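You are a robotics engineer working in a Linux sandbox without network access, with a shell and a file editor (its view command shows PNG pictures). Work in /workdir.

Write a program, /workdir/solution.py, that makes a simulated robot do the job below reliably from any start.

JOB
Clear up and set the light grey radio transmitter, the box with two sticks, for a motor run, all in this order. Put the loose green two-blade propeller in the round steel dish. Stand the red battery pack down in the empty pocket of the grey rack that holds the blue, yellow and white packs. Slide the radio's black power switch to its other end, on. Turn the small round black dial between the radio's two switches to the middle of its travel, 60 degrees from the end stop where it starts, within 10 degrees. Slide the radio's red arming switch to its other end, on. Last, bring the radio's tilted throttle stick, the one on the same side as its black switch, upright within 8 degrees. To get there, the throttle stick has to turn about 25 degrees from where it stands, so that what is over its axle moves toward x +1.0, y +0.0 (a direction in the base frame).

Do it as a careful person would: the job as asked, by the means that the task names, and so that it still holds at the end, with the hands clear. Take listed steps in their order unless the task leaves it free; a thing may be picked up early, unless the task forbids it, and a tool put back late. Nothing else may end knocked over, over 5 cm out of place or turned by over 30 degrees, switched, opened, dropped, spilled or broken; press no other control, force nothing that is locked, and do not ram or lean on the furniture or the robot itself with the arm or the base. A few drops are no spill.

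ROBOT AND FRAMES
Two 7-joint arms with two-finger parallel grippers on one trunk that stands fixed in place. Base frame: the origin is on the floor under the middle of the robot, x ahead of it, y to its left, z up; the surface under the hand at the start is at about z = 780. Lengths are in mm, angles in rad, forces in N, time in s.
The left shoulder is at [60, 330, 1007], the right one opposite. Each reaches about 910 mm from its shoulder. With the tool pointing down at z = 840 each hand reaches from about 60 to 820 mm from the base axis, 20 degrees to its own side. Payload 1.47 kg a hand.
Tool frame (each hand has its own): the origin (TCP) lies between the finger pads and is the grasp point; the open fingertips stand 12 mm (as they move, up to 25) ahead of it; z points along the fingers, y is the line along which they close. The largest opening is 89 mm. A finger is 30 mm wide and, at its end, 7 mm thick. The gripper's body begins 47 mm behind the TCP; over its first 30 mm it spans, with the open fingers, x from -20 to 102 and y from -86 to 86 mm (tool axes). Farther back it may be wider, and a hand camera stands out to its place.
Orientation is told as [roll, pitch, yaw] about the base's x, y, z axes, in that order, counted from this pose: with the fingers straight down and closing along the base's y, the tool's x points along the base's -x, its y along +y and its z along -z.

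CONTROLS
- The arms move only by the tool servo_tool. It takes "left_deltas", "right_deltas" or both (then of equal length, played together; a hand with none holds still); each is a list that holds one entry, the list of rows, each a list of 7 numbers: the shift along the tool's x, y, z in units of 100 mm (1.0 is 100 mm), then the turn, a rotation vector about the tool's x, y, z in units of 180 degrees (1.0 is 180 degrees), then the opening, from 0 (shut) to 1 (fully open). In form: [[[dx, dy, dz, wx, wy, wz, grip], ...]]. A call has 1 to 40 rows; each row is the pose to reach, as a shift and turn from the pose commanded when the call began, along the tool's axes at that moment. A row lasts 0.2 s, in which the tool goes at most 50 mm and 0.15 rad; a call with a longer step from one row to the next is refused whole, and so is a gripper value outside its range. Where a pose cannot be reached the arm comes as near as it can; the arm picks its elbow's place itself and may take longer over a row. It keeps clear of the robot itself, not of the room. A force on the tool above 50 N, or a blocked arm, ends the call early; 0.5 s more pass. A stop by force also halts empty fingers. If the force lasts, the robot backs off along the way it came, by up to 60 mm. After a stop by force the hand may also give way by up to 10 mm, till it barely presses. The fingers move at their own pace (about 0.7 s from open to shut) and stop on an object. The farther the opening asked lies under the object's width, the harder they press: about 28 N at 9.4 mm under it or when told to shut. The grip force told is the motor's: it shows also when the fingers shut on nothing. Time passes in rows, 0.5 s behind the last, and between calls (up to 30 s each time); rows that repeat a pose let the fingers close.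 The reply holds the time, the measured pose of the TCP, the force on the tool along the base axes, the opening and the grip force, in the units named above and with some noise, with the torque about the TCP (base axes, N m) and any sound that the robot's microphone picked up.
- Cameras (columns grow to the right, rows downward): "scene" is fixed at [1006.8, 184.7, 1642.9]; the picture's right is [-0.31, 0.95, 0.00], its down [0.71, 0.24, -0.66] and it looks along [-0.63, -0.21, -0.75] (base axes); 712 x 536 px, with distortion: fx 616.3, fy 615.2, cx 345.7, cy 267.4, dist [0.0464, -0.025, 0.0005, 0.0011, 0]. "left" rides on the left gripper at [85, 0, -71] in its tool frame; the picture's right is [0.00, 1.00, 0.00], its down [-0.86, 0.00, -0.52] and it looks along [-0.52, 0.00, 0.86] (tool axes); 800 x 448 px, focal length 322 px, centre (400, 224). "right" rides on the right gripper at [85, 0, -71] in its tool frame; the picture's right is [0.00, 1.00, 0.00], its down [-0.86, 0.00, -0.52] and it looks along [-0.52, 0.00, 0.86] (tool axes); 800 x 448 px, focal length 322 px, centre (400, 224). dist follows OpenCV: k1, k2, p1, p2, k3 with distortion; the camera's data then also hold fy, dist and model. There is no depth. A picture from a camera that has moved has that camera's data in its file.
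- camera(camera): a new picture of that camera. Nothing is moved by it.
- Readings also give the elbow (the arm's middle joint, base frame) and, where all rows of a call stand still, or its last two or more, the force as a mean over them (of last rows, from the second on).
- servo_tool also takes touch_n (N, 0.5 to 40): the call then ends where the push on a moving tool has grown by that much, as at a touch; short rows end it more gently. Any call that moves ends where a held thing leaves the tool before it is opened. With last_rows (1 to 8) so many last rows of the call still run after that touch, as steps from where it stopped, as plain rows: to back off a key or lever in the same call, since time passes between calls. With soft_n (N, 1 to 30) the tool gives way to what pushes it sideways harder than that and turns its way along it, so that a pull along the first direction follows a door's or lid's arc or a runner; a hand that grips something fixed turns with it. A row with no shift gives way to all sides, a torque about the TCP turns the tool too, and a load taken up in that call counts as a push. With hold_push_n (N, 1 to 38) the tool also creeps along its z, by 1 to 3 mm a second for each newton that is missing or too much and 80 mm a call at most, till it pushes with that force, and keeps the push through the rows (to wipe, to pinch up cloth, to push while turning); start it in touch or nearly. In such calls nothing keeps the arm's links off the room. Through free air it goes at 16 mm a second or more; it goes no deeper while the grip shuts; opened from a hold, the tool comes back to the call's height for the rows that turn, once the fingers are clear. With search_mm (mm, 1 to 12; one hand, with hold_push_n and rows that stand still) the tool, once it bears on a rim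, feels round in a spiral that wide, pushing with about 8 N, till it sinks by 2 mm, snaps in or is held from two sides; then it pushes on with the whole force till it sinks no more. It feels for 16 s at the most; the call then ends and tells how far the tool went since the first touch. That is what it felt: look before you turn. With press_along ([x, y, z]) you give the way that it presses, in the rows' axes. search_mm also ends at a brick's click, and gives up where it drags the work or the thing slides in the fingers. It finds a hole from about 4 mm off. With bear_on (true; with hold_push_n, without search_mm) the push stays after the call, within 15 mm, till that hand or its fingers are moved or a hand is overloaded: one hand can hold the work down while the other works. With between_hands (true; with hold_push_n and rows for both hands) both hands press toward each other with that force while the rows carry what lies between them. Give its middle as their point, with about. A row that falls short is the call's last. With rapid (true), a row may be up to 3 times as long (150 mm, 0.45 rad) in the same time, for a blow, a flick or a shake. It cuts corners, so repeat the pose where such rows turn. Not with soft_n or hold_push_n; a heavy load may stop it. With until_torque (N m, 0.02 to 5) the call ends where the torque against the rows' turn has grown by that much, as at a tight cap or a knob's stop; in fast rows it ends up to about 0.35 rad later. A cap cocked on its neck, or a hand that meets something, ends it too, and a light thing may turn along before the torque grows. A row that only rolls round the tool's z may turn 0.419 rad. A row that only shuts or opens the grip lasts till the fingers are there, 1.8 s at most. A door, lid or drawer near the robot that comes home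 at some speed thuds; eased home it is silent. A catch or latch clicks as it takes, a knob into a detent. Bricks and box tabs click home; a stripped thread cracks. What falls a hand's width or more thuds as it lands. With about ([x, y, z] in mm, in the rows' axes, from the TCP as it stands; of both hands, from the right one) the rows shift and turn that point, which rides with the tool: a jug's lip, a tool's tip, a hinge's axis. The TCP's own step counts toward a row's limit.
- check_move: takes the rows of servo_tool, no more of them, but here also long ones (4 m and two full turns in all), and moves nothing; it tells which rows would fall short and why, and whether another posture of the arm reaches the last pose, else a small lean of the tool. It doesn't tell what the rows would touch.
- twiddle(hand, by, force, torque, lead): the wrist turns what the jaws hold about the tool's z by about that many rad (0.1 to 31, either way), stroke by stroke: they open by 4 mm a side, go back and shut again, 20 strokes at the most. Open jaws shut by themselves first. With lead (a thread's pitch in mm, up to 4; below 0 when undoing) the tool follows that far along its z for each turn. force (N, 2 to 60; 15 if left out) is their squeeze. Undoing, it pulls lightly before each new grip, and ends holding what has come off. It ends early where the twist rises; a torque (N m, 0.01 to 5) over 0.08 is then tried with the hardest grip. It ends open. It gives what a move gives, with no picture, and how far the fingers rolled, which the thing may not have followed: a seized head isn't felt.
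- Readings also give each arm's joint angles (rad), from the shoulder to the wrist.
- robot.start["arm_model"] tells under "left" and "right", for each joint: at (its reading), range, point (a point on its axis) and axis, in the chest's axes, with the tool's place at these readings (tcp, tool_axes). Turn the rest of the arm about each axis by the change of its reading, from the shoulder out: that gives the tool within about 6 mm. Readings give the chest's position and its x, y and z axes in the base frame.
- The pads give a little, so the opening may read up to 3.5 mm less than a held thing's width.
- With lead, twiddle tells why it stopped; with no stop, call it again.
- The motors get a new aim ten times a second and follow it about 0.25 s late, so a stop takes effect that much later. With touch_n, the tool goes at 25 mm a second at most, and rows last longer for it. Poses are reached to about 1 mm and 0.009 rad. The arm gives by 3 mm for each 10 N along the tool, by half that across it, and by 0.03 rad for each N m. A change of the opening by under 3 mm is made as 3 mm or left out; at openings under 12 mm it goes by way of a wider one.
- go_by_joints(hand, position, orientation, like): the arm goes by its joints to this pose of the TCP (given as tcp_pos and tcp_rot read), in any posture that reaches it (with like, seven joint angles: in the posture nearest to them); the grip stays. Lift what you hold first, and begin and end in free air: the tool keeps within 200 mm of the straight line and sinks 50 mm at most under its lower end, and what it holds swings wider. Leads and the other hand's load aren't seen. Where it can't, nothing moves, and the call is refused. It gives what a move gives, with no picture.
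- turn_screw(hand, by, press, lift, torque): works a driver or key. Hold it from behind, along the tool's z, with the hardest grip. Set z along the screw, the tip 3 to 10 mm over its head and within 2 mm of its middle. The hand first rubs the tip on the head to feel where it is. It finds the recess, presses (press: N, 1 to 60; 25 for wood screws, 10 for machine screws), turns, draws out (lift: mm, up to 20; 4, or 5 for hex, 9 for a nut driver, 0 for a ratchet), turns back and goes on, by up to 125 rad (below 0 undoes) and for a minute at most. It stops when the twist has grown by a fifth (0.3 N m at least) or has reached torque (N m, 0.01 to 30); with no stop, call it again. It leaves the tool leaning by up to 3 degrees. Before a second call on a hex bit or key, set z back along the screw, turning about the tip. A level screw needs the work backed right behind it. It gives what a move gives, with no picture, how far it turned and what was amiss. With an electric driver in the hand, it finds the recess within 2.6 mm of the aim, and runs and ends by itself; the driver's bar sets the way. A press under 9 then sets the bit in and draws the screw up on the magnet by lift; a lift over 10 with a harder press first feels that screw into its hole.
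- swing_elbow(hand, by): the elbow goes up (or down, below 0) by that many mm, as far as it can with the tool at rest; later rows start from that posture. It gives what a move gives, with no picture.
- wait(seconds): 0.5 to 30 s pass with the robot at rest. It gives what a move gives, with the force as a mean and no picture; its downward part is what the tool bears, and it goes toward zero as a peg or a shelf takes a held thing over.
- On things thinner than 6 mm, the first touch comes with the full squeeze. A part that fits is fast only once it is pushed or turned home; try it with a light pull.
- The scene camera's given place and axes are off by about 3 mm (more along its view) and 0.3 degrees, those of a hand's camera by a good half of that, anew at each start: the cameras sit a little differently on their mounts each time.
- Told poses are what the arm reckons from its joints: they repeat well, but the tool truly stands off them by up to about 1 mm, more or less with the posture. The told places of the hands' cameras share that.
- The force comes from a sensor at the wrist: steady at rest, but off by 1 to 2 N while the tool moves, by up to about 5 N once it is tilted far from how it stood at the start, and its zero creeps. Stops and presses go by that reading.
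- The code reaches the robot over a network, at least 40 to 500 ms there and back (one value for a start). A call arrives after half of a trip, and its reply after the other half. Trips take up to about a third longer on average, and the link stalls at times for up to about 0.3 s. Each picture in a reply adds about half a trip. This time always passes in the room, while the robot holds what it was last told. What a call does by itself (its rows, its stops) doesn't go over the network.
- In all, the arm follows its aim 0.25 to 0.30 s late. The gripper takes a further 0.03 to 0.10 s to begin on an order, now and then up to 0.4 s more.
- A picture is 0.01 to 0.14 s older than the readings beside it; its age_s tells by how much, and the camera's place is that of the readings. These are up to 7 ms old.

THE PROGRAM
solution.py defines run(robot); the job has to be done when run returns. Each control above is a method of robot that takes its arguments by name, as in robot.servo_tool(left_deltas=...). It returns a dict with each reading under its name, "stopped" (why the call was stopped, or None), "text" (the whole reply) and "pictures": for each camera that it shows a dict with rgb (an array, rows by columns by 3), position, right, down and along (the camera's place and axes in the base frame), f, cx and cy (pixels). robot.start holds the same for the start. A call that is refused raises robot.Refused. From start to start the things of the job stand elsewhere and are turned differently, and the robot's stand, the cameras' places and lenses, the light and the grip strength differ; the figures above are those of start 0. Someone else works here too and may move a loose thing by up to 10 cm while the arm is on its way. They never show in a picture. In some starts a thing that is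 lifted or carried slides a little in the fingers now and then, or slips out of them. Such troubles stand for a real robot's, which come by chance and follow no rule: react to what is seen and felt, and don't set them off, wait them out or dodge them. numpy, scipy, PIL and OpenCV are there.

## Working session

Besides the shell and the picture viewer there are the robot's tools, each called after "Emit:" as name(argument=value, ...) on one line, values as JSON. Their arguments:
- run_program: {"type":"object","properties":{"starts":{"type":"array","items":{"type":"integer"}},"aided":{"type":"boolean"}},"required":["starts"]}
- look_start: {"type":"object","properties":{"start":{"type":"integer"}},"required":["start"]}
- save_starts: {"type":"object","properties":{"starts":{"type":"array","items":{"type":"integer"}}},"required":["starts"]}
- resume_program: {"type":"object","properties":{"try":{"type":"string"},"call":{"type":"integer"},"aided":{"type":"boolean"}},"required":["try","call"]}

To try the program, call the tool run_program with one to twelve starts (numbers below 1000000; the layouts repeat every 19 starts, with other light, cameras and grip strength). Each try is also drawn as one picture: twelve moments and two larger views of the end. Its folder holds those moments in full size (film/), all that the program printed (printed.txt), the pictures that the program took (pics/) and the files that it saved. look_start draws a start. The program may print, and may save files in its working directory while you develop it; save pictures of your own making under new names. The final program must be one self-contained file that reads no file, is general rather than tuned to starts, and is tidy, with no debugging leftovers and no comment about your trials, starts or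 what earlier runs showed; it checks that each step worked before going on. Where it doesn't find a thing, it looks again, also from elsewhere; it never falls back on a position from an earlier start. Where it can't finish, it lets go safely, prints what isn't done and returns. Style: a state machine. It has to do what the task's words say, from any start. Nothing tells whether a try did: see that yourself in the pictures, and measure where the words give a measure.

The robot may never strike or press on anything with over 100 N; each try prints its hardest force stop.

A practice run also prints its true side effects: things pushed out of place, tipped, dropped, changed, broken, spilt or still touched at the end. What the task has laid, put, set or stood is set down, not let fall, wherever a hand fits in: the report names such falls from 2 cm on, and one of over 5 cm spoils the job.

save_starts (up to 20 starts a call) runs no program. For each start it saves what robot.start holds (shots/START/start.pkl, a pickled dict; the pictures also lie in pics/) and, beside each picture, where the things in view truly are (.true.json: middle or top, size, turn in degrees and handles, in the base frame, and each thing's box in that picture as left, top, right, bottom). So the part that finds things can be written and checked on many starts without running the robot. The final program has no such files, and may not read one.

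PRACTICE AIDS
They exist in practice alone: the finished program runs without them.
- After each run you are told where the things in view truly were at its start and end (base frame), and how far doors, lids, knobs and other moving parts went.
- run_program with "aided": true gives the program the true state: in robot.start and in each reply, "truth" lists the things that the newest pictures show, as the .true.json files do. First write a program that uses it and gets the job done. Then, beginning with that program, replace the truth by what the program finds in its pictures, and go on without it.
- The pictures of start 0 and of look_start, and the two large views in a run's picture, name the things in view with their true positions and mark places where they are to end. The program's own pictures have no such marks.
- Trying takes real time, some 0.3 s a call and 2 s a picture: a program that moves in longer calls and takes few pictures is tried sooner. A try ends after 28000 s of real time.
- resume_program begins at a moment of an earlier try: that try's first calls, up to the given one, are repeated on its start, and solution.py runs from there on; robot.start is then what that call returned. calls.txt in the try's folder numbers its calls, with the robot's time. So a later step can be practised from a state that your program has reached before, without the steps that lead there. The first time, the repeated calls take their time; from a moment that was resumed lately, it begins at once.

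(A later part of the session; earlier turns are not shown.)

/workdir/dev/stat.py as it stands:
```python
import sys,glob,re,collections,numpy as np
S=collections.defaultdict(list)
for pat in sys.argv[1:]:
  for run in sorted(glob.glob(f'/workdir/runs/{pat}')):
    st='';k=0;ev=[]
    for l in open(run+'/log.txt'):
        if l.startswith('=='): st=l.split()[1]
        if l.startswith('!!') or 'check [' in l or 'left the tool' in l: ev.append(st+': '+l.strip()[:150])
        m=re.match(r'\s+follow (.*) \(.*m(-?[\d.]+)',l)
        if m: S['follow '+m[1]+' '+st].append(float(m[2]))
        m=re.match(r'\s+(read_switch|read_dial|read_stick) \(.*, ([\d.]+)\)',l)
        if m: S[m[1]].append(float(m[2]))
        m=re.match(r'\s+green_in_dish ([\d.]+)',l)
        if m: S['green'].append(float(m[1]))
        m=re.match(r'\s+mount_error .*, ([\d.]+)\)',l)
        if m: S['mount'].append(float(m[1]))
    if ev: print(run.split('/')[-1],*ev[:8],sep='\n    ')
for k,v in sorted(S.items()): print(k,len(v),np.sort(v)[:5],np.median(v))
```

Emit:
run_program(starts=[12,13,14,15,16,17,18,3])

```text
start 12: the program ran to its end; ended at 235 s after 116 calls; force stops 0; side effects: none; picture: runs/007_start12/film.png
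truly, at the start (base frame, mm): two-blade test propeller middle [514.0, -323.0, 786.0], turned 91.0 degrees; dish top [635.0, -500.0, 794.0], turned -90.0 degrees; flight pack middle [377.0, 405.0, 816.0], turned 148.0 degrees; first rack pocket top [796.0, 314.0, 786.0], turned 160.0 degrees; radio power switch middle [690.0, 20.0, 828.0], slid to 0.0 (shut 0.0, open 12.0); model dial middle [680.0, -40.0, 830.0], turned to -60.0 degrees (shut -60.0, open 60.0); arming switch middle [690.0, -88.0, 828.0], slid to 0.0 (shut 0.0, open 12.0); throttle stick middle [621.0, 12.0, 846.0], turned to -25.0 degrees (shut -25.0, open 25.0); alcohol spray bottle trigger middle [360.0, -519.0, 960.0], turned to -0.0 degrees (shut 0.0, open 20.0); yaw gimbal middle [634.0, 12.0, 818.0], turned to 0.0 degrees (shut -25.0, open 25.0); roll stick middle [634.0, -92.0, 849.0], turned to 0.0 degrees (shut -25.0, open 25.0)
truly, at the end (base frame, mm): two-blade test propeller middle [634.0, -501.0, 800.0], turned 60.0 degrees; dish top [635.0, -500.0, 794.0], turned -90.0 degrees; flight pack middle [798.0, 314.0, 822.0], turned 160.0 degrees; first rack pocket top [796.0, 314.0, 786.0], turned 160.0 degrees; radio power switch middle [691.0, 8.0, 828.0], slid to 12.0 (shut 0.0, open 12.0); model dial middle [681.0, -40.0, 830.0], turned to -0.3 degrees (shut -60.0, open 60.0); arming switch middle [691.0, -100.0, 828.0], slid to 12.0 (shut 0.0, open 12.0); throttle stick middle [635.0, 13.0, 849.0], turned to -0.6 degrees (shut -25.0, open 25.0); alcohol spray bottle trigger middle [360.0, -519.0, 960.0], turned to -0.0 degrees (shut 0.0, open 20.0); alcohol spray bottle middle [360.0, -550.0, 892.0], turned -90.0 degrees; sponge middle [485.0, -540.0, 796.0]; flight pack middle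 [626.0, 376.0, 822.0], turned 160.0 degrees; cell checker middle [650.0, -300.0, 794.0], turned -90.0 degrees
truly, parts that move: radio power switch slides from 0 (shut) to 12 (open) mm: 0 at the start, 0 to 12 on the way, 12 at the end; model dial turns from -60 (shut) to 60 (open) degrees: -60 at the start, -60 to -0.3 on the way, -0.3 at the end; arming switch slides from 0 (shut) to 12 (open) mm: 0 at the start, 0 to 12 on the way, 12 at the end; throttle stick turns from -25 (shut) to 25 (open) degrees: -25 at the start, -25 to -0.6 on the way, -0.6 at the end; alcohol spray bottle trigger turns from 0 (shut) to 20 (open) degrees: -0 at the start, -0 to -0 on the way, -0 at the end; yaw gimbal turns from -25 (shut) to 25 (open) degrees: 0 at the start, -0.1 to 0.1 on the way, -0.1 at the end; roll stick turns from -25 (shut) to 25 (open) degrees: 0 at the start, 0 to 0.1 on the way, 0 at the end; yellow-ringed motor bell turns from 0 (shut) to 360 (open) degrees: 0 at the start, 0 to 0 on the way, 0 at the end
All steps are done.

start 13: the program ran to its end; ended at 146 s after 92 calls; force stops 0; side effects: none; picture: runs/007_start13/film.png
truly, at the start (base frame, mm): two-blade test propeller middle [314.0, -353.0, 786.0], turned -65.0 degrees; dish top [585.0, -500.0, 794.0], turned -90.0 degrees; flight pack middle [371.0, 333.0, 816.0], turned 68.0 degrees; first rack pocket top [603.0, 206.0, 786.0], turned 86.0 degrees; radio power switch middle [640.0, 20.0, 828.0], slid to 0.0 (shut 0.0, open 12.0); model dial middle [630.0, -40.0, 830.0], turned to -60.0 degrees (shut -60.0, open 60.0); arming switch middle [640.0, -88.0, 828.0], slid to 0.0 (shut 0.0, open 12.0); throttle stick middle [571.0, 12.0, 846.0], turned to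 -25.0 degrees (shut -25.0, open 25.0); alcohol spray bottle trigger middle [310.0, -519.0, 960.0], turned to -0.0 degrees (shut 0.0, open 20.0); roll stick middle [584.0, -92.0, 849.0], turned to 0.0 degrees (shut -25.0, open 25.0); yaw gimbal middle [584.0, 12.0, 818.0], turned to 0.0 degrees (shut -25.0, open 25.0); cell checker middle [600.0, -300.0, 794.0], turned -90.0 degrees; pitch gimbal middle [584.0, -92.0, 818.0], turned to -0.0 degrees (shut -25.0, open 25.0); flight pack middle [607.0, 266.0, 822.0], turned 86.0 degrees; radio transmitter middle [633.0, -40.0, 804.0], turned -90.0 degrees; alcohol spray bottle middle [310.0, -550.0, 892.0], turned -90.0 degrees
truly, at the end (base frame, mm): two-blade test propeller middle [585.0, -500.0, 800.0], turned -84.0 degrees; dish top [585.0, -500.0, 794.0], turned -90.0 degrees; flight pack middle [371.0, 333.0, 816.0], turned 68.0 degrees; first rack pocket top [603.0, 206.0, 786.0], turned 86.0 degrees; radio power switch middle [640.0, 20.0, 828.0], slid to 0.0 (shut 0.0, open 12.0); model dial middle [630.0, -40.0, 830.0], turned to -60.0 degrees (shut -60.0, open 60.0); arming switch middle [640.0, -88.0, 828.0], slid to 0.0 (shut 0.0, open 12.0); throttle stick middle [571.0, 12.0, 846.0], turned to -25.0 degrees (shut -25.0, open 25.0); alcohol spray bottle trigger middle [310.0, -519.0, 960.0], turned to -0.0 degrees (shut 0.0, open 20.0); alcohol spray bottle middle [310.0, -550.0, 892.0], turned -90.0 degrees; sponge middle [435.0, -540.0, 796.0]; flight pack middle [611.0, 326.0, 822.0], turned 86.0 degrees; flight pack middle [607.0, 266.0, 822.0], turned 86.0 degrees; flight pack middle [615.0, 386.0, 822.0], turned 86.0 degrees; cell checker middle [600.0, -300.0, 794.0], turned -90.0 degrees; battery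 rack middle [609.0, 296.0, 794.0], turned 86.0 degrees
truly, parts that move: radio power switch slides from 0 (shut) to 12 (open) mm: 0 at the start, 0 to 0 on the way, 0 at the end; model dial turns from -60 (shut) to 60 (open) degrees: -60 at the start, -60 to -60 on the way, -60 at the end; arming switch slides from 0 (shut) to 12 (open) mm: 0 at the start, 0 to 0 on the way, 0 at the end; throttle stick turns from -25 (shut) to 25 (open) degrees: -25 at the start, -25 to -25 on the way, -25 at the end; alcohol spray bottle trigger turns from 0 (shut) to 20 (open) degrees: -0 at the start, -0 to -0 on the way, -0 at the end; roll stick turns from -25 (shut) to 25 (open) degrees: 0 at the start, 0 to 0 on the way, 0 at the end; yaw gimbal turns from -25 (shut) to 25 (open) degrees: 0 at the start, 0 to 0 on the way, 0 at the end; pitch gimbal turns from -25 (shut) to 25 (open) degrees: -0 at the start, -0 to -0 on the way, -0 at the end
TAKE_PROPELLER: the green propeller isn't where it was
TAKE_PROPELLER: the hand touched something on its way down
TAKE_PROPELLER: the hand touched something on its way down
TAKE_PROPELLER: the hand touched something on its way down
TAKE_PROPELLER: the hand touched something on its way down
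TAKE_PROPELLER: the hand touched something on its way down
Stopped at TAKE_PROPELLER: the hand touched something on its way down. Not done: put the propeller in the dish; stand the red pack in the rack; slide the power switch on; turn the dial to the middle; slide the arming switch on; bring the throttle stick upright.

start 14: the program ran to its end; ended at 228 s after 110 calls; force stops 0; side effects: none; picture: runs/007_start14/film.png
truly, at the start (base frame, mm): two-blade test propeller middle [316.0, -464.0, 786.0], turned -133.0 degrees; dish top [585.0, -550.0, 794.0], turned -90.0 degrees; flight pack middle [414.0, 352.0, 816.0], turned 4.0 degrees; first rack pocket top [534.0, 259.0, 786.0], turned -27.0 degrees; radio power switch middle [640.0, -30.0, 828.0], slid to 0.0 (shut 0.0, open 12.0); model dial middle [630.0, -90.0, 830.0], turned to -60.0 degrees (shut -60.0, open 60.0); arming switch middle [640.0, -138.0, 828.0], slid to 0.0 (shut 0.0, open 12.0); throttle stick middle [571.0, -38.0, 846.0], turned to -25.0 degrees (shut -25.0, open 25.0); roll stick middle [584.0, -142.0, 849.0], turned to 0.0 degrees (shut -25.0, open 25.0); pitch gimbal middle [584.0, -142.0, 818.0], turned to -0.0 degrees (shut -25.0, open 25.0); flight pack middle [587.0, 232.0, 822.0], turned -27.0 degrees; yaw gimbal middle [584.0, -38.0, 818.0], turned to 0.0 degrees (shut -25.0, open 25.0); radio transmitter middle [633.0, -90.0, 804.0], turned -90.0 degrees; flight pack middle [641.0, 204.0, 822.0], turned -27.0 degrees; alcohol spray bottle trigger middle [310.0, -569.0, 960.0], turned to -0.0 degrees (shut 0.0, open 20.0); battery rack middle [614.0, 218.0, 794.0], turned -27.0 degrees
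truly, at the end (base frame, mm): two-blade test propeller middle [584.0, -551.0, 800.0], turned -133.0 degrees; dish top [585.0, -550.0, 794.0], turned -90.0 degrees; flight pack middle [535.0, 259.0, 822.0], turned -27.0 degrees; first rack pocket top [534.0, 259.0, 786.0], turned -27.0 degrees; radio power switch middle [640.0, -42.0, 828.0], slid to 12.0 (shut 0.0, open 12.0); model dial middle [630.0, -90.0, 830.0], turned to 0.0 degrees (shut -60.0, open 60.0); arming switch middle [640.0, -150.0, 828.0], slid to 12.0 (shut 0.0, open 12.0); throttle stick middle [584.0, -38.0, 849.0], turned to 0.2 degrees (shut -25.0, open 25.0); alcohol spray bottle trigger middle [310.0, -569.0, 960.0], turned to -0.0 degrees (shut 0.0, open 20.0); alcohol spray bottle middle [310.0, -600.0, 892.0], turned -90.0 degrees; flight pack middle [587.0, 232.0, 822.0], turned -27.0 degrees; roll stick middle [584.0, -142.0, 849.0], turned to 0.0 degrees (shut -25.0, open 25.0); cell checker middle [600.0, -350.0, 794.0], turned -90.0 degrees; sponge middle [435.0, -590.0, 796.0]; pitch gimbal middle [584.0, -142.0, 818.0], turned to -0.0 degrees (shut -25.0, open 25.0); battery rack middle [614.0, 218.0, 794.0], turned -27.0 degrees
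truly, parts that move: radio power switch slides from 0 (shut) to 12 (open) mm: 0 at the start, 0 to 12 on the way, 12 at the end; model dial turns from -60 (shut) to 60 (open) degrees: -60 at the start, -60 to 0.1 on the way, 0 at the end; arming switch slides from 0 (shut) to 12 (open) mm: 0 at the start, 0 to 12 on the way, 12 at the end; throttle stick turns from -25 (shut) to 25 (open) degrees: -25 at the start, -25 to 0.2 on the way, 0.2 at the end; roll stick turns from -25 (shut) to 25 (open) degrees: 0 at the start, 0 to 0 on the way, 0 at the end; pitch gimbal turns from -25 (shut) to 25 (open) degrees: -0 at the start, -0 to -0 on the way, -0 at the end; yaw gimbal turns from -25 (shut) to 25 (open) degrees: 0 at the start, -0.4 to 0 on the way, -0.4 at the end; alcohol spray bottle trigger turns from 0 (shut) to 20 (open) degrees: -0 at the start, -0 to -0 on the way, -0 at the end
All steps are done.

start 15: the program ran to its end; ended at 212 s after 110 calls; force stops 0; side effects: none; picture: runs/007_start15/film.png
truly, at the start (base frame, mm): two-blade test propeller middle [347.0, -430.0, 786.0], turned 135.0 degrees; dish top [585.0, -500.0, 794.0], turned -90.0 degrees; flight pack middle [399.0, 40.0, 816.0], turned 53.0 degrees; first rack pocket top [527.0, 358.0, 786.0], turned -27.0 degrees; radio power switch middle [640.0, 20.0, 828.0], slid to 0.0 (shut 0.0, open 12.0); model dial middle [630.0, -40.0, 830.0], turned to -60.0 degrees (shut -60.0, open 60.0); arming switch middle [640.0, -88.0, 828.0], slid to 0.0 (shut 0.0, open 12.0); throttle stick middle [571.0, 12.0, 846.0], turned to -25.0 degrees (shut -25.0, open 25.0); roll stick middle [584.0, -92.0, 849.0], turned to 0.0 degrees (shut -25.0, open 25.0);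 pitch gimbal middle [584.0, -92.0, 818.0], turned to -0.0 degrees (shut -25.0, open 25.0); alcohol spray bottle trigger middle [310.0, -519.0, 960.0], turned to -0.0 degrees (shut 0.0, open 20.0); cell checker middle [600.0, -300.0, 794.0], turned -90.0 degrees; radio transmitter middle [633.0, -40.0, 804.0], turned -90.0 degrees; yaw gimbal middle [584.0, 12.0, 818.0], turned to 0.0 degrees (shut -25.0, open 25.0); wire offcut middle [668.0, -224.0, 781.0], turned 35.0 degrees; radio battery middle [676.0, -85.0, 803.0], turned -90.0 degrees
truly, at the end (base frame, mm): two-blade test propeller middle [588.0, -501.0, 800.0], turned 134.0 degrees; dish top [585.0, -500.0, 794.0], turned -90.0 degrees; flight pack middle [528.0, 356.0, 822.0], turned 153.0 degrees; first rack pocket top [527.0, 358.0, 786.0], turned -27.0 degrees; radio power switch middle [640.0, 8.0, 828.0], slid to 12.0 (shut 0.0, open 12.0); model dial middle [630.0, -40.0, 830.0], turned to -0.1 degrees (shut -60.0, open 60.0); arming switch middle [640.0, -100.0, 828.0], slid to 12.0 (shut 0.0, open 12.0); throttle stick middle [584.0, 12.0, 849.0], turned to -0.1 degrees (shut -25.0, open 25.0); alcohol spray bottle trigger middle [310.0, -519.0, 960.0], turned to -0.0 degrees (shut 0.0, open 20.0); alcohol spray bottle middle [310.0, -550.0, 892.0], turned -90.0 degrees; flight pack middle [580.0, 331.0, 822.0], turned -27.0 degrees; sponge middle [435.0, -540.0, 796.0]; cell checker middle [600.0, -300.0, 794.0], turned -90.0 degrees; flight pack middle [634.0, 303.0, 822.0], turned -27.0 degrees; battery rack middle [607.0, 317.0, 794.0], turned -27.0 degrees; roll stick middle [584.0, -92.0, 849.0], turned to -0.0 degrees (shut -25.0, open 25.0)
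truly, parts that move: radio power switch slides from 0 (shut) to 12 (open) mm: 0 at the start, 0 to 12 on the way, 12 at the end; model dial turns from -60 (shut) to 60 (open) degrees: -60 at the start, -60 to -0.1 on the way, -0.1 at the end; arming switch slides from 0 (shut) to 12 (open) mm: 0 at the start, 0 to 12 on the way, 12 at the end; throttle stick turns from -25 (shut) to 25 (open) degrees: -25 at the start, -25 to -0.1 on the way, -0.1 at the end; roll stick turns from -25 (shut) to 25 (open) degrees: 0 at the start, 0 to 0 on the way, -0 at the end; pitch gimbal turns from -25 (shut) to 25 (open) degrees: -0 at the start, -0 to -0 on the way, 0 at the end; alcohol spray bottle trigger turns from 0 (shut) to 20 (open) degrees: -0 at the start, -0 to -0 on the way, -0 at the end; yaw gimbal turns from -25 (shut) to 25 (open) degrees: 0 at the start, -0.1 to 0 on the way, -0.1 at the end
All steps are done.

start 16: the program ran to its end; ended at 210 s after 111 calls; force stops 0; side effects: none; picture: runs/007_start16/film.png
truly, at the start (base frame, mm): two-blade test propeller middle [426.0, -247.0, 786.0], turned 140.0 degrees; dish top [635.0, -500.0, 794.0], turned -90.0 degrees; flight pack middle [478.0, 219.0, 816.0], turned 29.0 degrees; first rack pocket top [620.0, 303.0, 786.0], turned -94.0 degrees; radio power switch middle [690.0, 20.0, 828.0], slid to 0.0 (shut 0.0, open 12.0); model dial middle [680.0, -40.0, 830.0], turned to -60.0 degrees (shut -60.0, open 60.0); arming switch middle [690.0, -88.0, 828.0], slid to 0.0 (shut 0.0, open 12.0); throttle stick middle [621.0, 12.0, 846.0], turned to -25.0 degrees (shut -25.0, open 25.0); alcohol spray bottle trigger middle [360.0, -519.0, 960.0], turned to -0.0 degrees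 (shut 0.0, open 20.0); flight pack middle [608.0, 123.0, 822.0], turned -94.0 degrees; flight pack middle [612.0, 183.0, 822.0], turned -94.0 degrees; flight pack middle [616.0, 243.0, 822.0], turned -94.0 degrees; battery rack middle [614.0, 213.0, 794.0], turned -94.0 degrees
truly, at the end (base frame, mm): two-blade test propeller middle [636.0, -500.0, 800.0], turned 110.0 degrees; dish top [635.0, -500.0, 794.0], turned -90.0 degrees; flight pack middle [620.0, 302.0, 822.0], turned 86.0 degrees; radio power switch middle [690.0, 8.0, 828.0], slid to 12.0 (shut 0.0, open 12.0); model dial middle [680.0, -40.0, 830.0], turned to -0.0 degrees (shut -60.0, open 60.0); arming switch middle [690.0, -100.0, 828.0], slid to 12.0 (shut 0.0, open 12.0); throttle stick middle [634.0, 12.0, 849.0], turned to -0.6 degrees (shut -25.0, open 25.0); alcohol spray bottle trigger middle [360.0, -519.0, 960.0], turned to -0.0 degrees (shut 0.0, open 20.0); alcohol spray bottle middle [360.0, -550.0, 892.0], turned -90.0 degrees; sponge middle [485.0, -540.0, 796.0]; flight pack middle [616.0, 243.0, 822.0], turned -94.0 degrees; flight pack middle [612.0, 183.0, 822.0], turned -94.0 degrees; battery rack middle [614.0, 213.0, 794.0], turned -94.0 degrees; flight pack middle [608.0, 123.0, 822.0], turned -94.0 degrees; cell checker middle [650.0, -300.0, 794.0], turned -90.0 degrees
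truly, parts that move: radio power switch slides from 0 (shut) to 12 (open) mm: 0 at the start, 0 to 12 on the way, 12 at the end; model dial turns from -60 (shut) to 60 (open) degrees: -60 at the start, -60 to -0 on the way, -0 at the end; arming switch slides from 0 (shut) to 12 (open) mm: 0 at the start, 0 to 12 on the way, 12 at the end; throttle stick turns from -25 (shut) to 25 (open) degrees: -25 at the start, -25 to -0.6 on the way, -0.6 at the end; alcohol spray bottle trigger turns from 0 (shut) to 20 (open) degrees: -0 at the start, -0 to -0 on the way, -0 at the end; yellow-ringed motor bell turns from 0 (shut) to 360 (open) degrees: 0 at the start, 0 to 0 on the way, 0 at the end; yaw gimbal turns from -25 (shut) to 25 (open) degrees: 0 at the start, 0 to 0.1 on the way, 0.1 at the end; roll stick turns from -25 (shut) to 25 (open) degrees: 0 at the start, 0 to 0 on the way, 0 at the end
All steps are done.

start 17: the program ran to its end; ended at 192 s after 108 calls; force stops 0; side effects: none; picture: runs/007_start17/film.png
truly, at the start (base frame, mm): two-blade test propeller middle [367.0, -367.0, 786.0], turned -44.0 degrees; dish top [535.0, -500.0, 794.0], turned -90.0 degrees; flight pack middle [393.0, 464.0, 816.0], turned 167.0 degrees; first rack pocket top [432.0, 288.0, 786.0], turned -15.0 degrees; radio power switch middle [590.0, 20.0, 828.0], slid to 0.0 (shut 0.0, open 12.0); model dial middle [580.0, -40.0, 830.0], turned to -60.0 degrees (shut -60.0, open 60.0); arming switch middle [590.0, -88.0, 828.0], slid to 0.0 (shut 0.0, open 12.0); throttle stick middle [521.0, 12.0, 846.0], turned to -25.0 degrees (shut -25.0, open 25.0); roll stick middle [534.0, -92.0, 849.0], turned to 0.0 degrees (shut -25.0, open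 25.0); pitch gimbal middle [534.0, -92.0, 818.0], turned to -0.0 degrees (shut -25.0, open 25.0); flight pack middle [490.0, 273.0, 822.0], turned -15.0 degrees; cell checker middle [550.0, -300.0, 794.0], turned -90.0 degrees; flight pack middle [548.0, 257.0, 822.0], turned -15.0 degrees; radio transmitter middle [583.0, -40.0, 804.0], turned -90.0 degrees; yaw gimbal middle [534.0, 12.0, 818.0], turned to 0.0 degrees (shut -25.0, open 25.0); battery rack middle [519.0, 265.0, 794.0], turned -15.0 degrees
truly, at the end (base frame, mm): two-blade test propeller middle [536.0, -501.0, 800.0], turned -45.0 degrees; dish top [535.0, -500.0, 794.0], turned -90.0 degrees; flight pack middle [393.0, 464.0, 816.0], turned 167.0 degrees; first rack pocket top [432.0, 288.0, 786.0], turned -15.0 degrees; radio power switch middle [590.0, 20.0, 828.0], slid to 0.0 (shut 0.0, open 12.0); model dial middle [580.0, -40.0, 830.0], turned to -60.0 degrees (shut -60.0, open 60.0); arming switch middle [590.0, -88.0, 828.0], slid to 0.0 (shut 0.0, open 12.0); throttle stick middle [521.0, 12.0, 846.0], turned to -25.0 degrees (shut -25.0, open 25.0); alcohol spray bottle trigger middle [260.0, -519.0, 960.0], turned to -0.0 degrees (shut 0.0, open 20.0); flight pack middle [490.0, 273.0, 822.0], turned -15.0 degrees; alcohol spray bottle middle [260.0, -550.0, 892.0], turned -90.0 degrees; flight pack middle [548.0, 257.0, 822.0], turned -15.0 degrees; battery rack middle [519.0, 265.0, 794.0], turned -15.0 degrees; sponge middle [385.0, -540.0, 796.0]; cell checker middle [550.0, -300.0, 794.0], turned -90.0 degrees; flight pack middle [606.0, 242.0, 822.0], turned -15.0 degrees
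truly, parts that move: radio power switch slides from 0 (shut) to 12 (open) mm: 0 at the start, 0 to 0 on the way, 0 at the end; model dial turns from -60 (shut) to 60 (open) degrees: -60 at the start, -60 to -60 on the way, -60 at the end; arming switch slides from 0 (shut) to 12 (open) mm: 0 at the start, 0 to 0 on the way, 0 at the end; throttle stick turns from -25 (shut) to 25 (open) degrees: -25 at the start, -25 to -25 on the way, -25 at the end; roll stick turns from -25 (shut) to 25 (open) degrees: 0 at the start, 0 to 0 on the way, 0 at the end; pitch gimbal turns from -25 (shut) to 25 (open) degrees: -0 at the start, -0 to -0 on the way, -0 at the end; yaw gimbal turns from -25 (shut) to 25 (open) degrees: 0 at the start, 0 to 0 on the way, 0 at the end; alcohol spray bottle trigger turns from 0 (shut) to 20 (open) degrees: -0 at the start, -0 to -0 on the way, -0 at the end
TAKE_PACK: the red pack isn't where it was
TAKE_PACK: the red pack isn't where it was
TAKE_PACK: the red pack isn't where it was
TAKE_PACK: the red pack isn't where it was
TAKE_PACK: the red pack isn't where it was
TAKE_PACK: the red pack isn't where it was
TAKE_PACK: the red pack isn't where it was
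Stopped at TAKE_PACK: the red pack isn't where it was. Not done: stand the red pack in the rack; slide the power switch on; turn the dial to the middle; slide the arming switch on; bring the throttle stick upright.

start 18: the program ran to its end; ended at 219 s after 113 calls; force stops 0; side effects: none; picture: runs/007_start18/film.png
truly, at the start (base frame, mm): two-blade test propeller middle [458.0, -263.0, 786.0], turned 150.0 degrees; dish top [573.0, -468.0, 794.0], turned 90.0 degrees; flight pack middle [461.0, 37.0, 816.0], turned 72.0 degrees; first rack pocket top [647.0, 308.0, 786.0], turned -78.0 degrees; radio power switch middle [640.0, -30.0, 828.0], slid to 0.0 (shut 0.0, open 12.0); model dial middle [630.0, -90.0, 830.0], turned to -60.0 degrees (shut -60.0, open 60.0); arming switch middle [640.0, -138.0, 828.0], slid to 0.0 (shut 0.0, open 12.0); throttle stick middle [571.0, -38.0, 846.0], turned to -25.0 degrees (shut -25.0, open 25.0); yaw gimbal middle [584.0, -38.0, 818.0], turned to 0.0 degrees (shut -25.0, open 25.0); roll stick middle [584.0, -142.0, 849.0], turned to 0.0 degrees (shut -25.0, open 25.0); pitch gimbal middle [584.0, -142.0, 818.0], turned to -0.0 degrees (shut -25.0, open 25.0); flight pack middle [671.0, 191.0, 822.0], turned -78.0 degrees; flight pack middle [683.0, 132.0, 822.0], turned -78.0 degrees; radio transmitter middle [633.0, -90.0, 804.0], turned -90.0 degrees; flight pack middle [659.0, 249.0, 822.0], turned -78.0 degrees; battery rack middle [665.0, 220.0, 794.0], turned -78.0 degrees
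truly, at the end (base frame, mm): two-blade test propeller middle [574.0, -469.0, 800.0], turned 119.0 degrees; dish top [573.0, -468.0, 794.0], turned 91.0 degrees; flight pack middle [647.0, 308.0, 822.0], turned 102.0 degrees; first rack pocket top [647.0, 308.0, 786.0], turned -78.0 degrees; radio power switch middle [639.0, -42.0, 828.0], slid to 12.0 (shut 0.0, open 12.0); model dial middle [629.0, -90.0, 830.0], turned to 0.2 degrees (shut -60.0, open 60.0); arming switch middle [640.0, -150.0, 828.0], slid to 12.0 (shut 0.0, open 12.0); throttle stick middle [583.0, -38.0, 849.0], turned to -1.1 degrees (shut -25.0, open 25.0); alcohol spray bottle trigger middle [310.0, -569.0, 960.0], turned to -0.0 degrees (shut 0.0, open 20.0); alcohol spray bottle middle [310.0, -600.0, 892.0], turned -90.0 degrees; roll stick middle [584.0, -142.0, 849.0], turned to 0.1 degrees (shut -25.0, open 25.0); cell checker middle [600.0, -350.0, 794.0], turned -90.0 degrees; sponge middle [435.0, -590.0, 796.0]; steel parts dish middle [573.0, -468.0, 801.0], turned 91.0 degrees; pitch gimbal middle [584.0, -142.0, 818.0], turned to -0.0 degrees (shut -25.0, open 25.0); flight pack middle [659.0, 249.0, 822.0], turned -78.0 degrees
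truly, parts that move: radio power switch slides from 0 (shut) to 12 (open) mm: 0 at the start, 0 to 12 on the way, 12 at the end; model dial turns from -60 (shut) to 60 (open) degrees: -60 at the start, -60 to 0.4 on the way, 0.2 at the end; arming switch slides from 0 (shut) to 12 (open) mm: 0 at the start, 0 to 12 on the way, 12 at the end; throttle stick turns from -25 (shut) to 25 (open) degrees: -25 at the start, -25 to -1.1 on the way, -1.1 at the end; yaw gimbal turns from -25 (shut) to 25 (open) degrees: 0 at the start, 0 to 0.1 on the way, 0.1 at the end; roll stick turns from -25 (shut) to 25 (open) degrees: 0 at the start, 0 to 0.1 on the way, 0.1 at the end; pitch gimbal turns from -25 (shut) to 25 (open) degrees: -0 at the start, -0.1 to -0 on the way, -0 at the end; alcohol spray bottle trigger turns from 0 (shut) to 20 (open) degrees: -0 at the start, -0 to -0 on the way, -0 at the end
All steps are done.

start 3: the program ran to its end; ended at 214 s after 110 calls; force stops 0; side effects: none; picture: runs/007_start3/film.png
truly, at the start (base frame, mm): two-blade test propeller middle [477.0, -219.0, 786.0], turned 49.0 degrees; dish top [635.0, -450.0, 794.0], turned -90.0 degrees; flight pack middle [529.0, 269.0, 816.0], turned 81.0 degrees; first rack pocket top [514.0, 509.0, 786.0], turned -40.0 degrees; radio power switch middle [690.0, 70.0, 828.0], slid to 0.0 (shut 0.0, open 12.0); model dial middle [680.0, 10.0, 830.0], turned to -60.0 degrees (shut -60.0, open 60.0); arming switch middle [690.0, -38.0, 828.0], slid to 0.0 (shut 0.0, open 12.0); throttle stick middle [621.0, 62.0, 846.0], turned to -25.0 degrees (shut -25.0, open 25.0); yaw gimbal middle [634.0, 62.0, 818.0], turned to 0.0 degrees (shut -25.0, open 25.0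); roll stick middle [634.0, -42.0, 849.0], turned to 0.0 degrees (shut -25.0, open 25.0); alcohol spray bottle trigger middle [360.0, -469.0, 960.0], turned to -0.0 degrees (shut 0.0, open 20.0); pitch gimbal middle [634.0, -42.0, 818.0], turned to -0.0 degrees (shut -25.0, open 25.0); flight pack middle [606.0, 432.0, 822.0], turned -40.0 degrees; flight pack middle [652.0, 393.0, 822.0], turned -40.0 degrees; radio transmitter middle [683.0, 10.0, 804.0], turned -90.0 degrees; flight pack middle [560.0, 470.0, 822.0], turned -40.0 degrees
truly, at the end (base frame, mm): two-blade test propeller middle [634.0, -450.0, 800.0], turned 18.0 degrees; dish top [635.0, -450.0, 794.0], turned -90.0 degrees; flight pack middle [515.0, 509.0, 822.0], turned 140.0 degrees; first rack pocket top [514.0, 509.0, 786.0], turned -40.0 degrees; radio power switch middle [690.0, 58.0, 828.0], slid to 12.0 (shut 0.0, open 12.0); model dial middle [680.0, 10.0, 830.0], turned to 0.4 degrees (shut -60.0, open 60.0); arming switch middle [690.0, -50.0, 828.0], slid to 12.0 (shut 0.0, open 12.0); throttle stick middle [634.0, 62.0, 849.0], turned to 0.2 degrees (shut -25.0, open 25.0); alcohol spray bottle trigger middle [360.0, -469.0, 960.0], turned to -0.0 degrees (shut 0.0, open 20.0); alcohol spray bottle middle [360.0, -500.0, 892.0], turned -90.0 degrees; sponge middle [485.0, -490.0, 796.0]; flight pack middle [560.0, 470.0, 822.0], turned -40.0 degrees; flight pack middle [606.0, 432.0, 822.0], turned -40.0 degrees; battery rack middle [583.0, 451.0, 794.0], turned -40.0 degrees; flight pack middle [652.0, 393.0, 822.0], turned -40.0 degrees; steel parts dish middle [635.0, -450.0, 801.0], turned -90.0 degrees
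truly, parts that move: radio power switch slides from 0 (shut) to 12 (open) mm: 0 at the start, 0 to 12 on the way, 12 at the end; model dial turns from -60 (shut) to 60 (open) degrees: -60 at the start, -60 to 0.5 on the way, 0.4 at the end; arming switch slides from 0 (shut) to 12 (open) mm: 0 at the start, 0 to 12 on the way, 12 at the end; throttle stick turns from -25 (shut) to 25 (open) degrees: -25 at the start, -25 to 0.2 on the way, 0.2 at the end; yaw gimbal turns from -25 (shut) to 25 (open) degrees: 0 at the start, -0.5 to 0 on the way, -0.5 at the end; roll stick turns from -25 (shut) to 25 (open) degrees: 0 at the start, 0 to 0 on the way, -0 at the end; alcohol spray bottle trigger turns from 0 (shut) to 20 (open) degrees: -0 at the start, -0 to -0 on the way, -0 at the end; pitch gimbal turns from -25 (shut) to 25 (open) degrees: -0 at the start, -0 to -0 on the way, 0 at the end
All steps are done.
```

```bash
cd /workdir; python dev/stat.py '007*'
```

```text
007_start12
    CHECK_RACK: check ['left_deltas'] left hand would fall short: row 6, 7, 8, 9, 10, 11, 12, 13 (row 6: the arm is stretched; short by 4.0 mm and 0.122 rad; another 
    CHECK_RACK: check ['left_deltas'] left hand would fall short: row 9, 10, 11, 12, 13, 14, 15, 16, 17 (row 9: the arm is stretched; short by 2.0 mm and 0.052 rad; a
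    CHECK_RACK: check ['left_deltas'] left hand would fall short: row 8, 9, 10, 11, 12, 13, 14, 15, 16, 17, 18 (row 8: the arm is stretched; short by 4.0 mm and 0.122
    CHECK_RACK: check ['left_deltas'] left hand would fall short: row 5, 6, 7, 8, 9, 10, 11, 12, 13 (row 5: the arm is stretched; short by 5.0 mm and 0.122 rad; anoth
007_start13
    TAKE_PROPELLER: !!  Setback the green propeller isn't where it was
    TAKE_PROPELLER: !!  Setback the hand touched something on its way down
    TAKE_PROPELLER: !!  Setback the hand touched something on its way down
    TAKE_PROPELLER: !!  Setback the hand touched something on its way down
    TAKE_PROPELLER: !!  Setback the hand touched something on its way down
    TAKE_PROPELLER: !!  Setback the hand touched something on its way down
007_start17
    TAKE_PACK: !!  Setback the red pack isn't where it was
    TAKE_PACK: !!  Setback the red pack isn't where it was
    TAKE_PACK: !!  Setback the red pack isn't where it was
    TAKE_PACK: !!  Setback the red pack isn't where it was
    TAKE_PACK: !!  Setback the red pack isn't where it was
    TAKE_PACK: !!  Setback the red pack isn't where it was
    TAKE_PACK: !!  Setback the red pack isn't where it was
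follow green propeller TAKE_PROPELLER 25 [-0.02  0.5   0.56  0.57  0.57] 0.68
follow rack CHECK_RACK 6 [0.66 0.67 0.67 0.69 0.69] 0.6799999999999999
follow rack SEAT_PACK 6 [0.6  0.71 0.73 0.76 0.76] 0.745
follow radio CHECK_RADIO 30 [0.76 0.76 0.77 0.77 0.77] 0.78
follow radio RAISE_THROTTLE 12 [0.71 0.72 0.72 0.72 0.73] 0.74
follow radio SWITCH_ARMING 12 [0.69 0.71 0.71 0.71 0.71] 0.74
follow radio SWITCH_POWER 12 [0.65 0.66 0.66 0.67 0.67] 0.69
follow radio TURN_DIAL 12 [0.63 0.68 0.72 0.73 0.73] 0.73
follow red pack CHECK_RACK 6 [0.77 0.79 0.81 0.82 0.84] 0.815
follow red pack TAKE_PACK 26 [0.46 0.46 0.46 0.47 0.47] 0.82
follow steel dish LAY_PROPELLER 8 [0.56 0.57 0.58 0.58 0.61] 0.595
green 8 [143.75 343.75 368.75 387.5  387.5 ] 387.5
mount 16 [0.86 0.89 0.9  0.92 0.92] 0.93
read_dial 30 [0.84 0.85 0.85 0.85 0.86] 0.895
read_stick 30 [0.65 0.73 0.74 0.75 0.77] 0.825
read_switch 60 [0.84 0.85 0.85 0.85 0.86] 0.92
```

```bash
cd /workdir && wc -l src/*.py && cat src/00_head.py src/10_view.py src/20_mount.py
```

```text
   40 src/00_head.py
   91 src/10_view.py
   32 src/20_mount.py
  162 src/30_models.py
  202 src/40_find.py
  200 src/50_hand.py
  423 src/60_job.py
 1150 total
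import itertools
from collections import Counter
from enum import Enum, auto
from typing import NamedTuple

import cv2
import numpy as np
from scipy.optimize import least_squares
from scipy.spatial.transform import Rotation

TAU = 2 * np.pi
UP = np.array([0.0, 0.0, 1.0])
BENCH_Z = 780.0


def unit(vectors):
    return vectors / np.maximum(np.linalg.norm(vectors, axis=-1, keepdims=True), 1e-9)


def wrap(angle, period=TAU):
    return (angle + period / 2) % period - period / 2


def heading(yaw):
    return np.array([np.cos(yaw), np.sin(yaw), 0.0])


def turned(axis, angles):
    """Rotation matrices about one coordinate axis."""
    return Rotation.from_rotvec(np.multiply.outer(angles, np.eye(3)[axis])).as_matrix()


def corners(*spans):
    return np.array(list(itertools.product(*spans)), float)


def at_height(point, height):
    """The point that lies over another, `height` above the bench."""
    return np.array([point[0], point[1], BENCH_Z + height])


# ---------------------------------------------------------------------------------- pictures

def tint(rgb):
    """Colours as log lightness, red against green, and blue against yellow."""
    red, green, blue = np.moveaxis(np.log(np.asarray(rgb, np.float32) + 16), -1, 0)
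    return np.stack([(red + green + blue) / 3, red - green, blue - (red + green) / 2], -1)


class View:
    """A picture with its camera. `shift` corrects the camera's place along the camera's own axes."""

    def __init__(self, picture, shift=(0, 0, 0)):
        self.axes = np.array([picture["right"], picture["down"], picture["along"]], float)
        self.position = np.array(picture["position"], float) + np.array(shift) @ self.axes
        self.focus = np.array([picture["f"], picture.get("fy", picture["f"])])
        self.centre = np.array([picture["cx"], picture["cy"]]) - 0.5
        self.distortion = picture.get("dist")
        self.colour = cv2.GaussianBlur(tint(picture["rgb"]), (0, 0), 0.7)
        self.clear = np.zeros(self.colour.shape[:2], np.uint8)
        self.clear[2:-2, 2:-2] = 1

    def project(self, points):
        local = (np.asarray(points) - self.position) @ self.axes.T
        flat = np.clip(local[..., :2] / np.maximum(local[..., 2:], 1), -3, 3)
        if self.distortion is not None:
            k1, k2, p1, p2, k3 = self.distortion
            x, y = flat[..., 0], flat[..., 1]
            r = np.minimum(x * x + y * y, 1.5)
            bend = np.stack([2 * p1 * x * y + p2 * (r + 2 * x * x), p1 * (r + 2 * y * y) + 2 * p2 * x * y], -1)
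            flat = flat * (1 + k1 * r + k2 * r ** 2 + k3 * r ** 3)[..., None] + bend
        return self.centre + self.focus * flat

    def read(self, pixels):
        """The colours at a two-dimensional array of pixels, and whether each is in clear view."""
        pixels = pixels.astype(np.float32)
        return (cv2.remap(self.colour, pixels, None, cv2.INTER_LINEAR, borderMode=cv2.BORDER_REPLICATE),
                cv2.remap(self.clear, pixels, None, cv2.INTER_NEAREST) > 0)

    def hide(self, body):
        """Marks what lies behind a convex body, given by its corners, as out of view."""
        hull = cv2.convexHull(np.round(self.project(body)).astype(np.int32))
        cv2.fillConvexPoly(self.clear, hull, 0)


def line(start, end, count):
    """Samples along a straight edge, each a point and the edge's direction."""
    start, end = np.array(start, float), np.array(end, float)
    points = start + np.linspace(0, 1, count)[:, None] * (end - start)
    return np.stack([points, np.broadcast_to(unit(end - start), points.shape)], 1)


def ring(centre, radius, count, span=(0, TAU)):
    """Samples along a level circle, counterclockwise."""
    angle = np.linspace(*span, count, endpoint=False)
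    out = np.stack([np.cos(angle), np.sin(angle), 0 * angle], -1)
    return np.stack([np.array(centre) + radius * out, np.cross(UP, out)], 1)


def fit_edges(view, edges, contrast, place, guess, spread, reaches=(6, 4, 2.5)):
    """Moves a model's edges onto those of the picture.

    `place(parameters, points)` takes model points to the base frame, and `spread` is how far each
    parameter is expected to be from `guess`. `contrast` weighs the change of tint from an edge's left
    to its right. Returns the parameters and the share of the visible edges that were met.
    """
    guess, spread = np.array(guess, float), np.array(spread, float)
    found, share = guess, 0.0
    for reach in reaches:
        pixels = view.project(place(found, edges[:, 0]))
        along = unit(view.project(place(found, edges[:, 0] + 0.1 * edges[:, 1])) - pixels)
        across = along @ [[0, 1], [-1, 0]]
        steps = np.arange(-reach - 1, reach + 1.1, 0.25)
        strips = [view.read((pixels + side * along)[:, None] + steps[:, None] * across[:, None]) for side in (-1, 0, 1)]
        level = np.einsum("nsc,nc->ns", sum(colour for colour, _ in strips) / 3, np.broadcast_to(contrast, (len(edges), 3)))
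        rise = level[:, 8:] - level[:, :-8]
        visible = strips[1][1].all(1)
        best = rise.argmax(1)
        met = visible & (rise.max(1) > 0.05) & (best > 0) & (best < rise.shape[1] - 1)
        if met.sum() < 12:
            return guess, 0.0
        target = pixels + steps[4:-4][best, None] * across

        def miss(parameters):
            return np.sum((view.project(place(parameters, edges[met, 0])) - target[met]) * across[met], 1)

        found = least_squares(lambda parameters: np.r_[miss(parameters), 0.3 * (parameters - guess) / spread],
                              found, x_scale=spread, loss="cauchy", f_scale=reach / 5).x
        share = np.sum(np.abs(miss(found)) < 1.0) / visible.sum()
    return found, share

# ---------------------------------------------------------------------------------- the hand in its camera

MOUNT = dict(position=[85.2, 0, -70.7], right=[0, 1, 0], down=[-0.8556, 0, -0.5176], along=[-0.5176, 0, 0.8556])
DARK_TO_LIGHT = np.array([1.0, -1.0, 0.0])


def tip_length(opening):
    """How far the fingertips stand ahead of the TCP."""
    return np.interp(opening, [0, 12, 27, 40, 62, 75, 89], [24.7, 25.3, 25.0, 24.1, 20.6, 17.0, 12.0])


def mount_error(picture, opening):
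    """How far a hand's camera sits off its told place, from the outline of the open fingers, and the fit's quality."""
    inner, tip = opening / 2, tip_length(opening)
    outline = [((13.5, inner + 2.5, tip), (13.5, inner + 7.5, tip), 6),
               ((13.5, inner + 8.55, tip - 1.5), (13.5, inner + 8.55, tip - 16), 14),
               ((-12, inner, tip - 1.45), (12, inner, tip - 1.45), 16),
               ((-14.2, inner, tip - 30), (-14.2, inner, tip - 3.5), 16)]
    mirror = np.array([1, -1, 1])
    edges = np.concatenate([line(b, a, n) for a, b, n in outline] + [line(a * mirror, b * mirror, n) for a, b, n in outline])
    view = View({**picture, **MOUNT})
    return fit_edges(view, edges, DARK_TO_LIGHT, lambda shift, points: points - shift @ view.axes,
                     [0, 0, 0], [1.5, 1.5, 3], reaches=(14, 6, 3))



def finger_bodies(opening):
    """The corners of convex bodies that enclose the fingers, in the tool frame."""
    inner, tip = opening / 2 - 1, tip_length(opening) + 1
    finger = np.r_[corners((-16, 16), (inner, inner + 11), [tip]), corners((-20, 20), (inner, inner + 20), [tip - 55])]
    link = np.r_[corners((-20, 20), (inner, inner + 20), [tip - 40]), corners((-20, 20), (inner - 10, 75), [-62])]
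    return [body * [1, side, 1] for body in (finger, link) for side in (-1, 1)]
```

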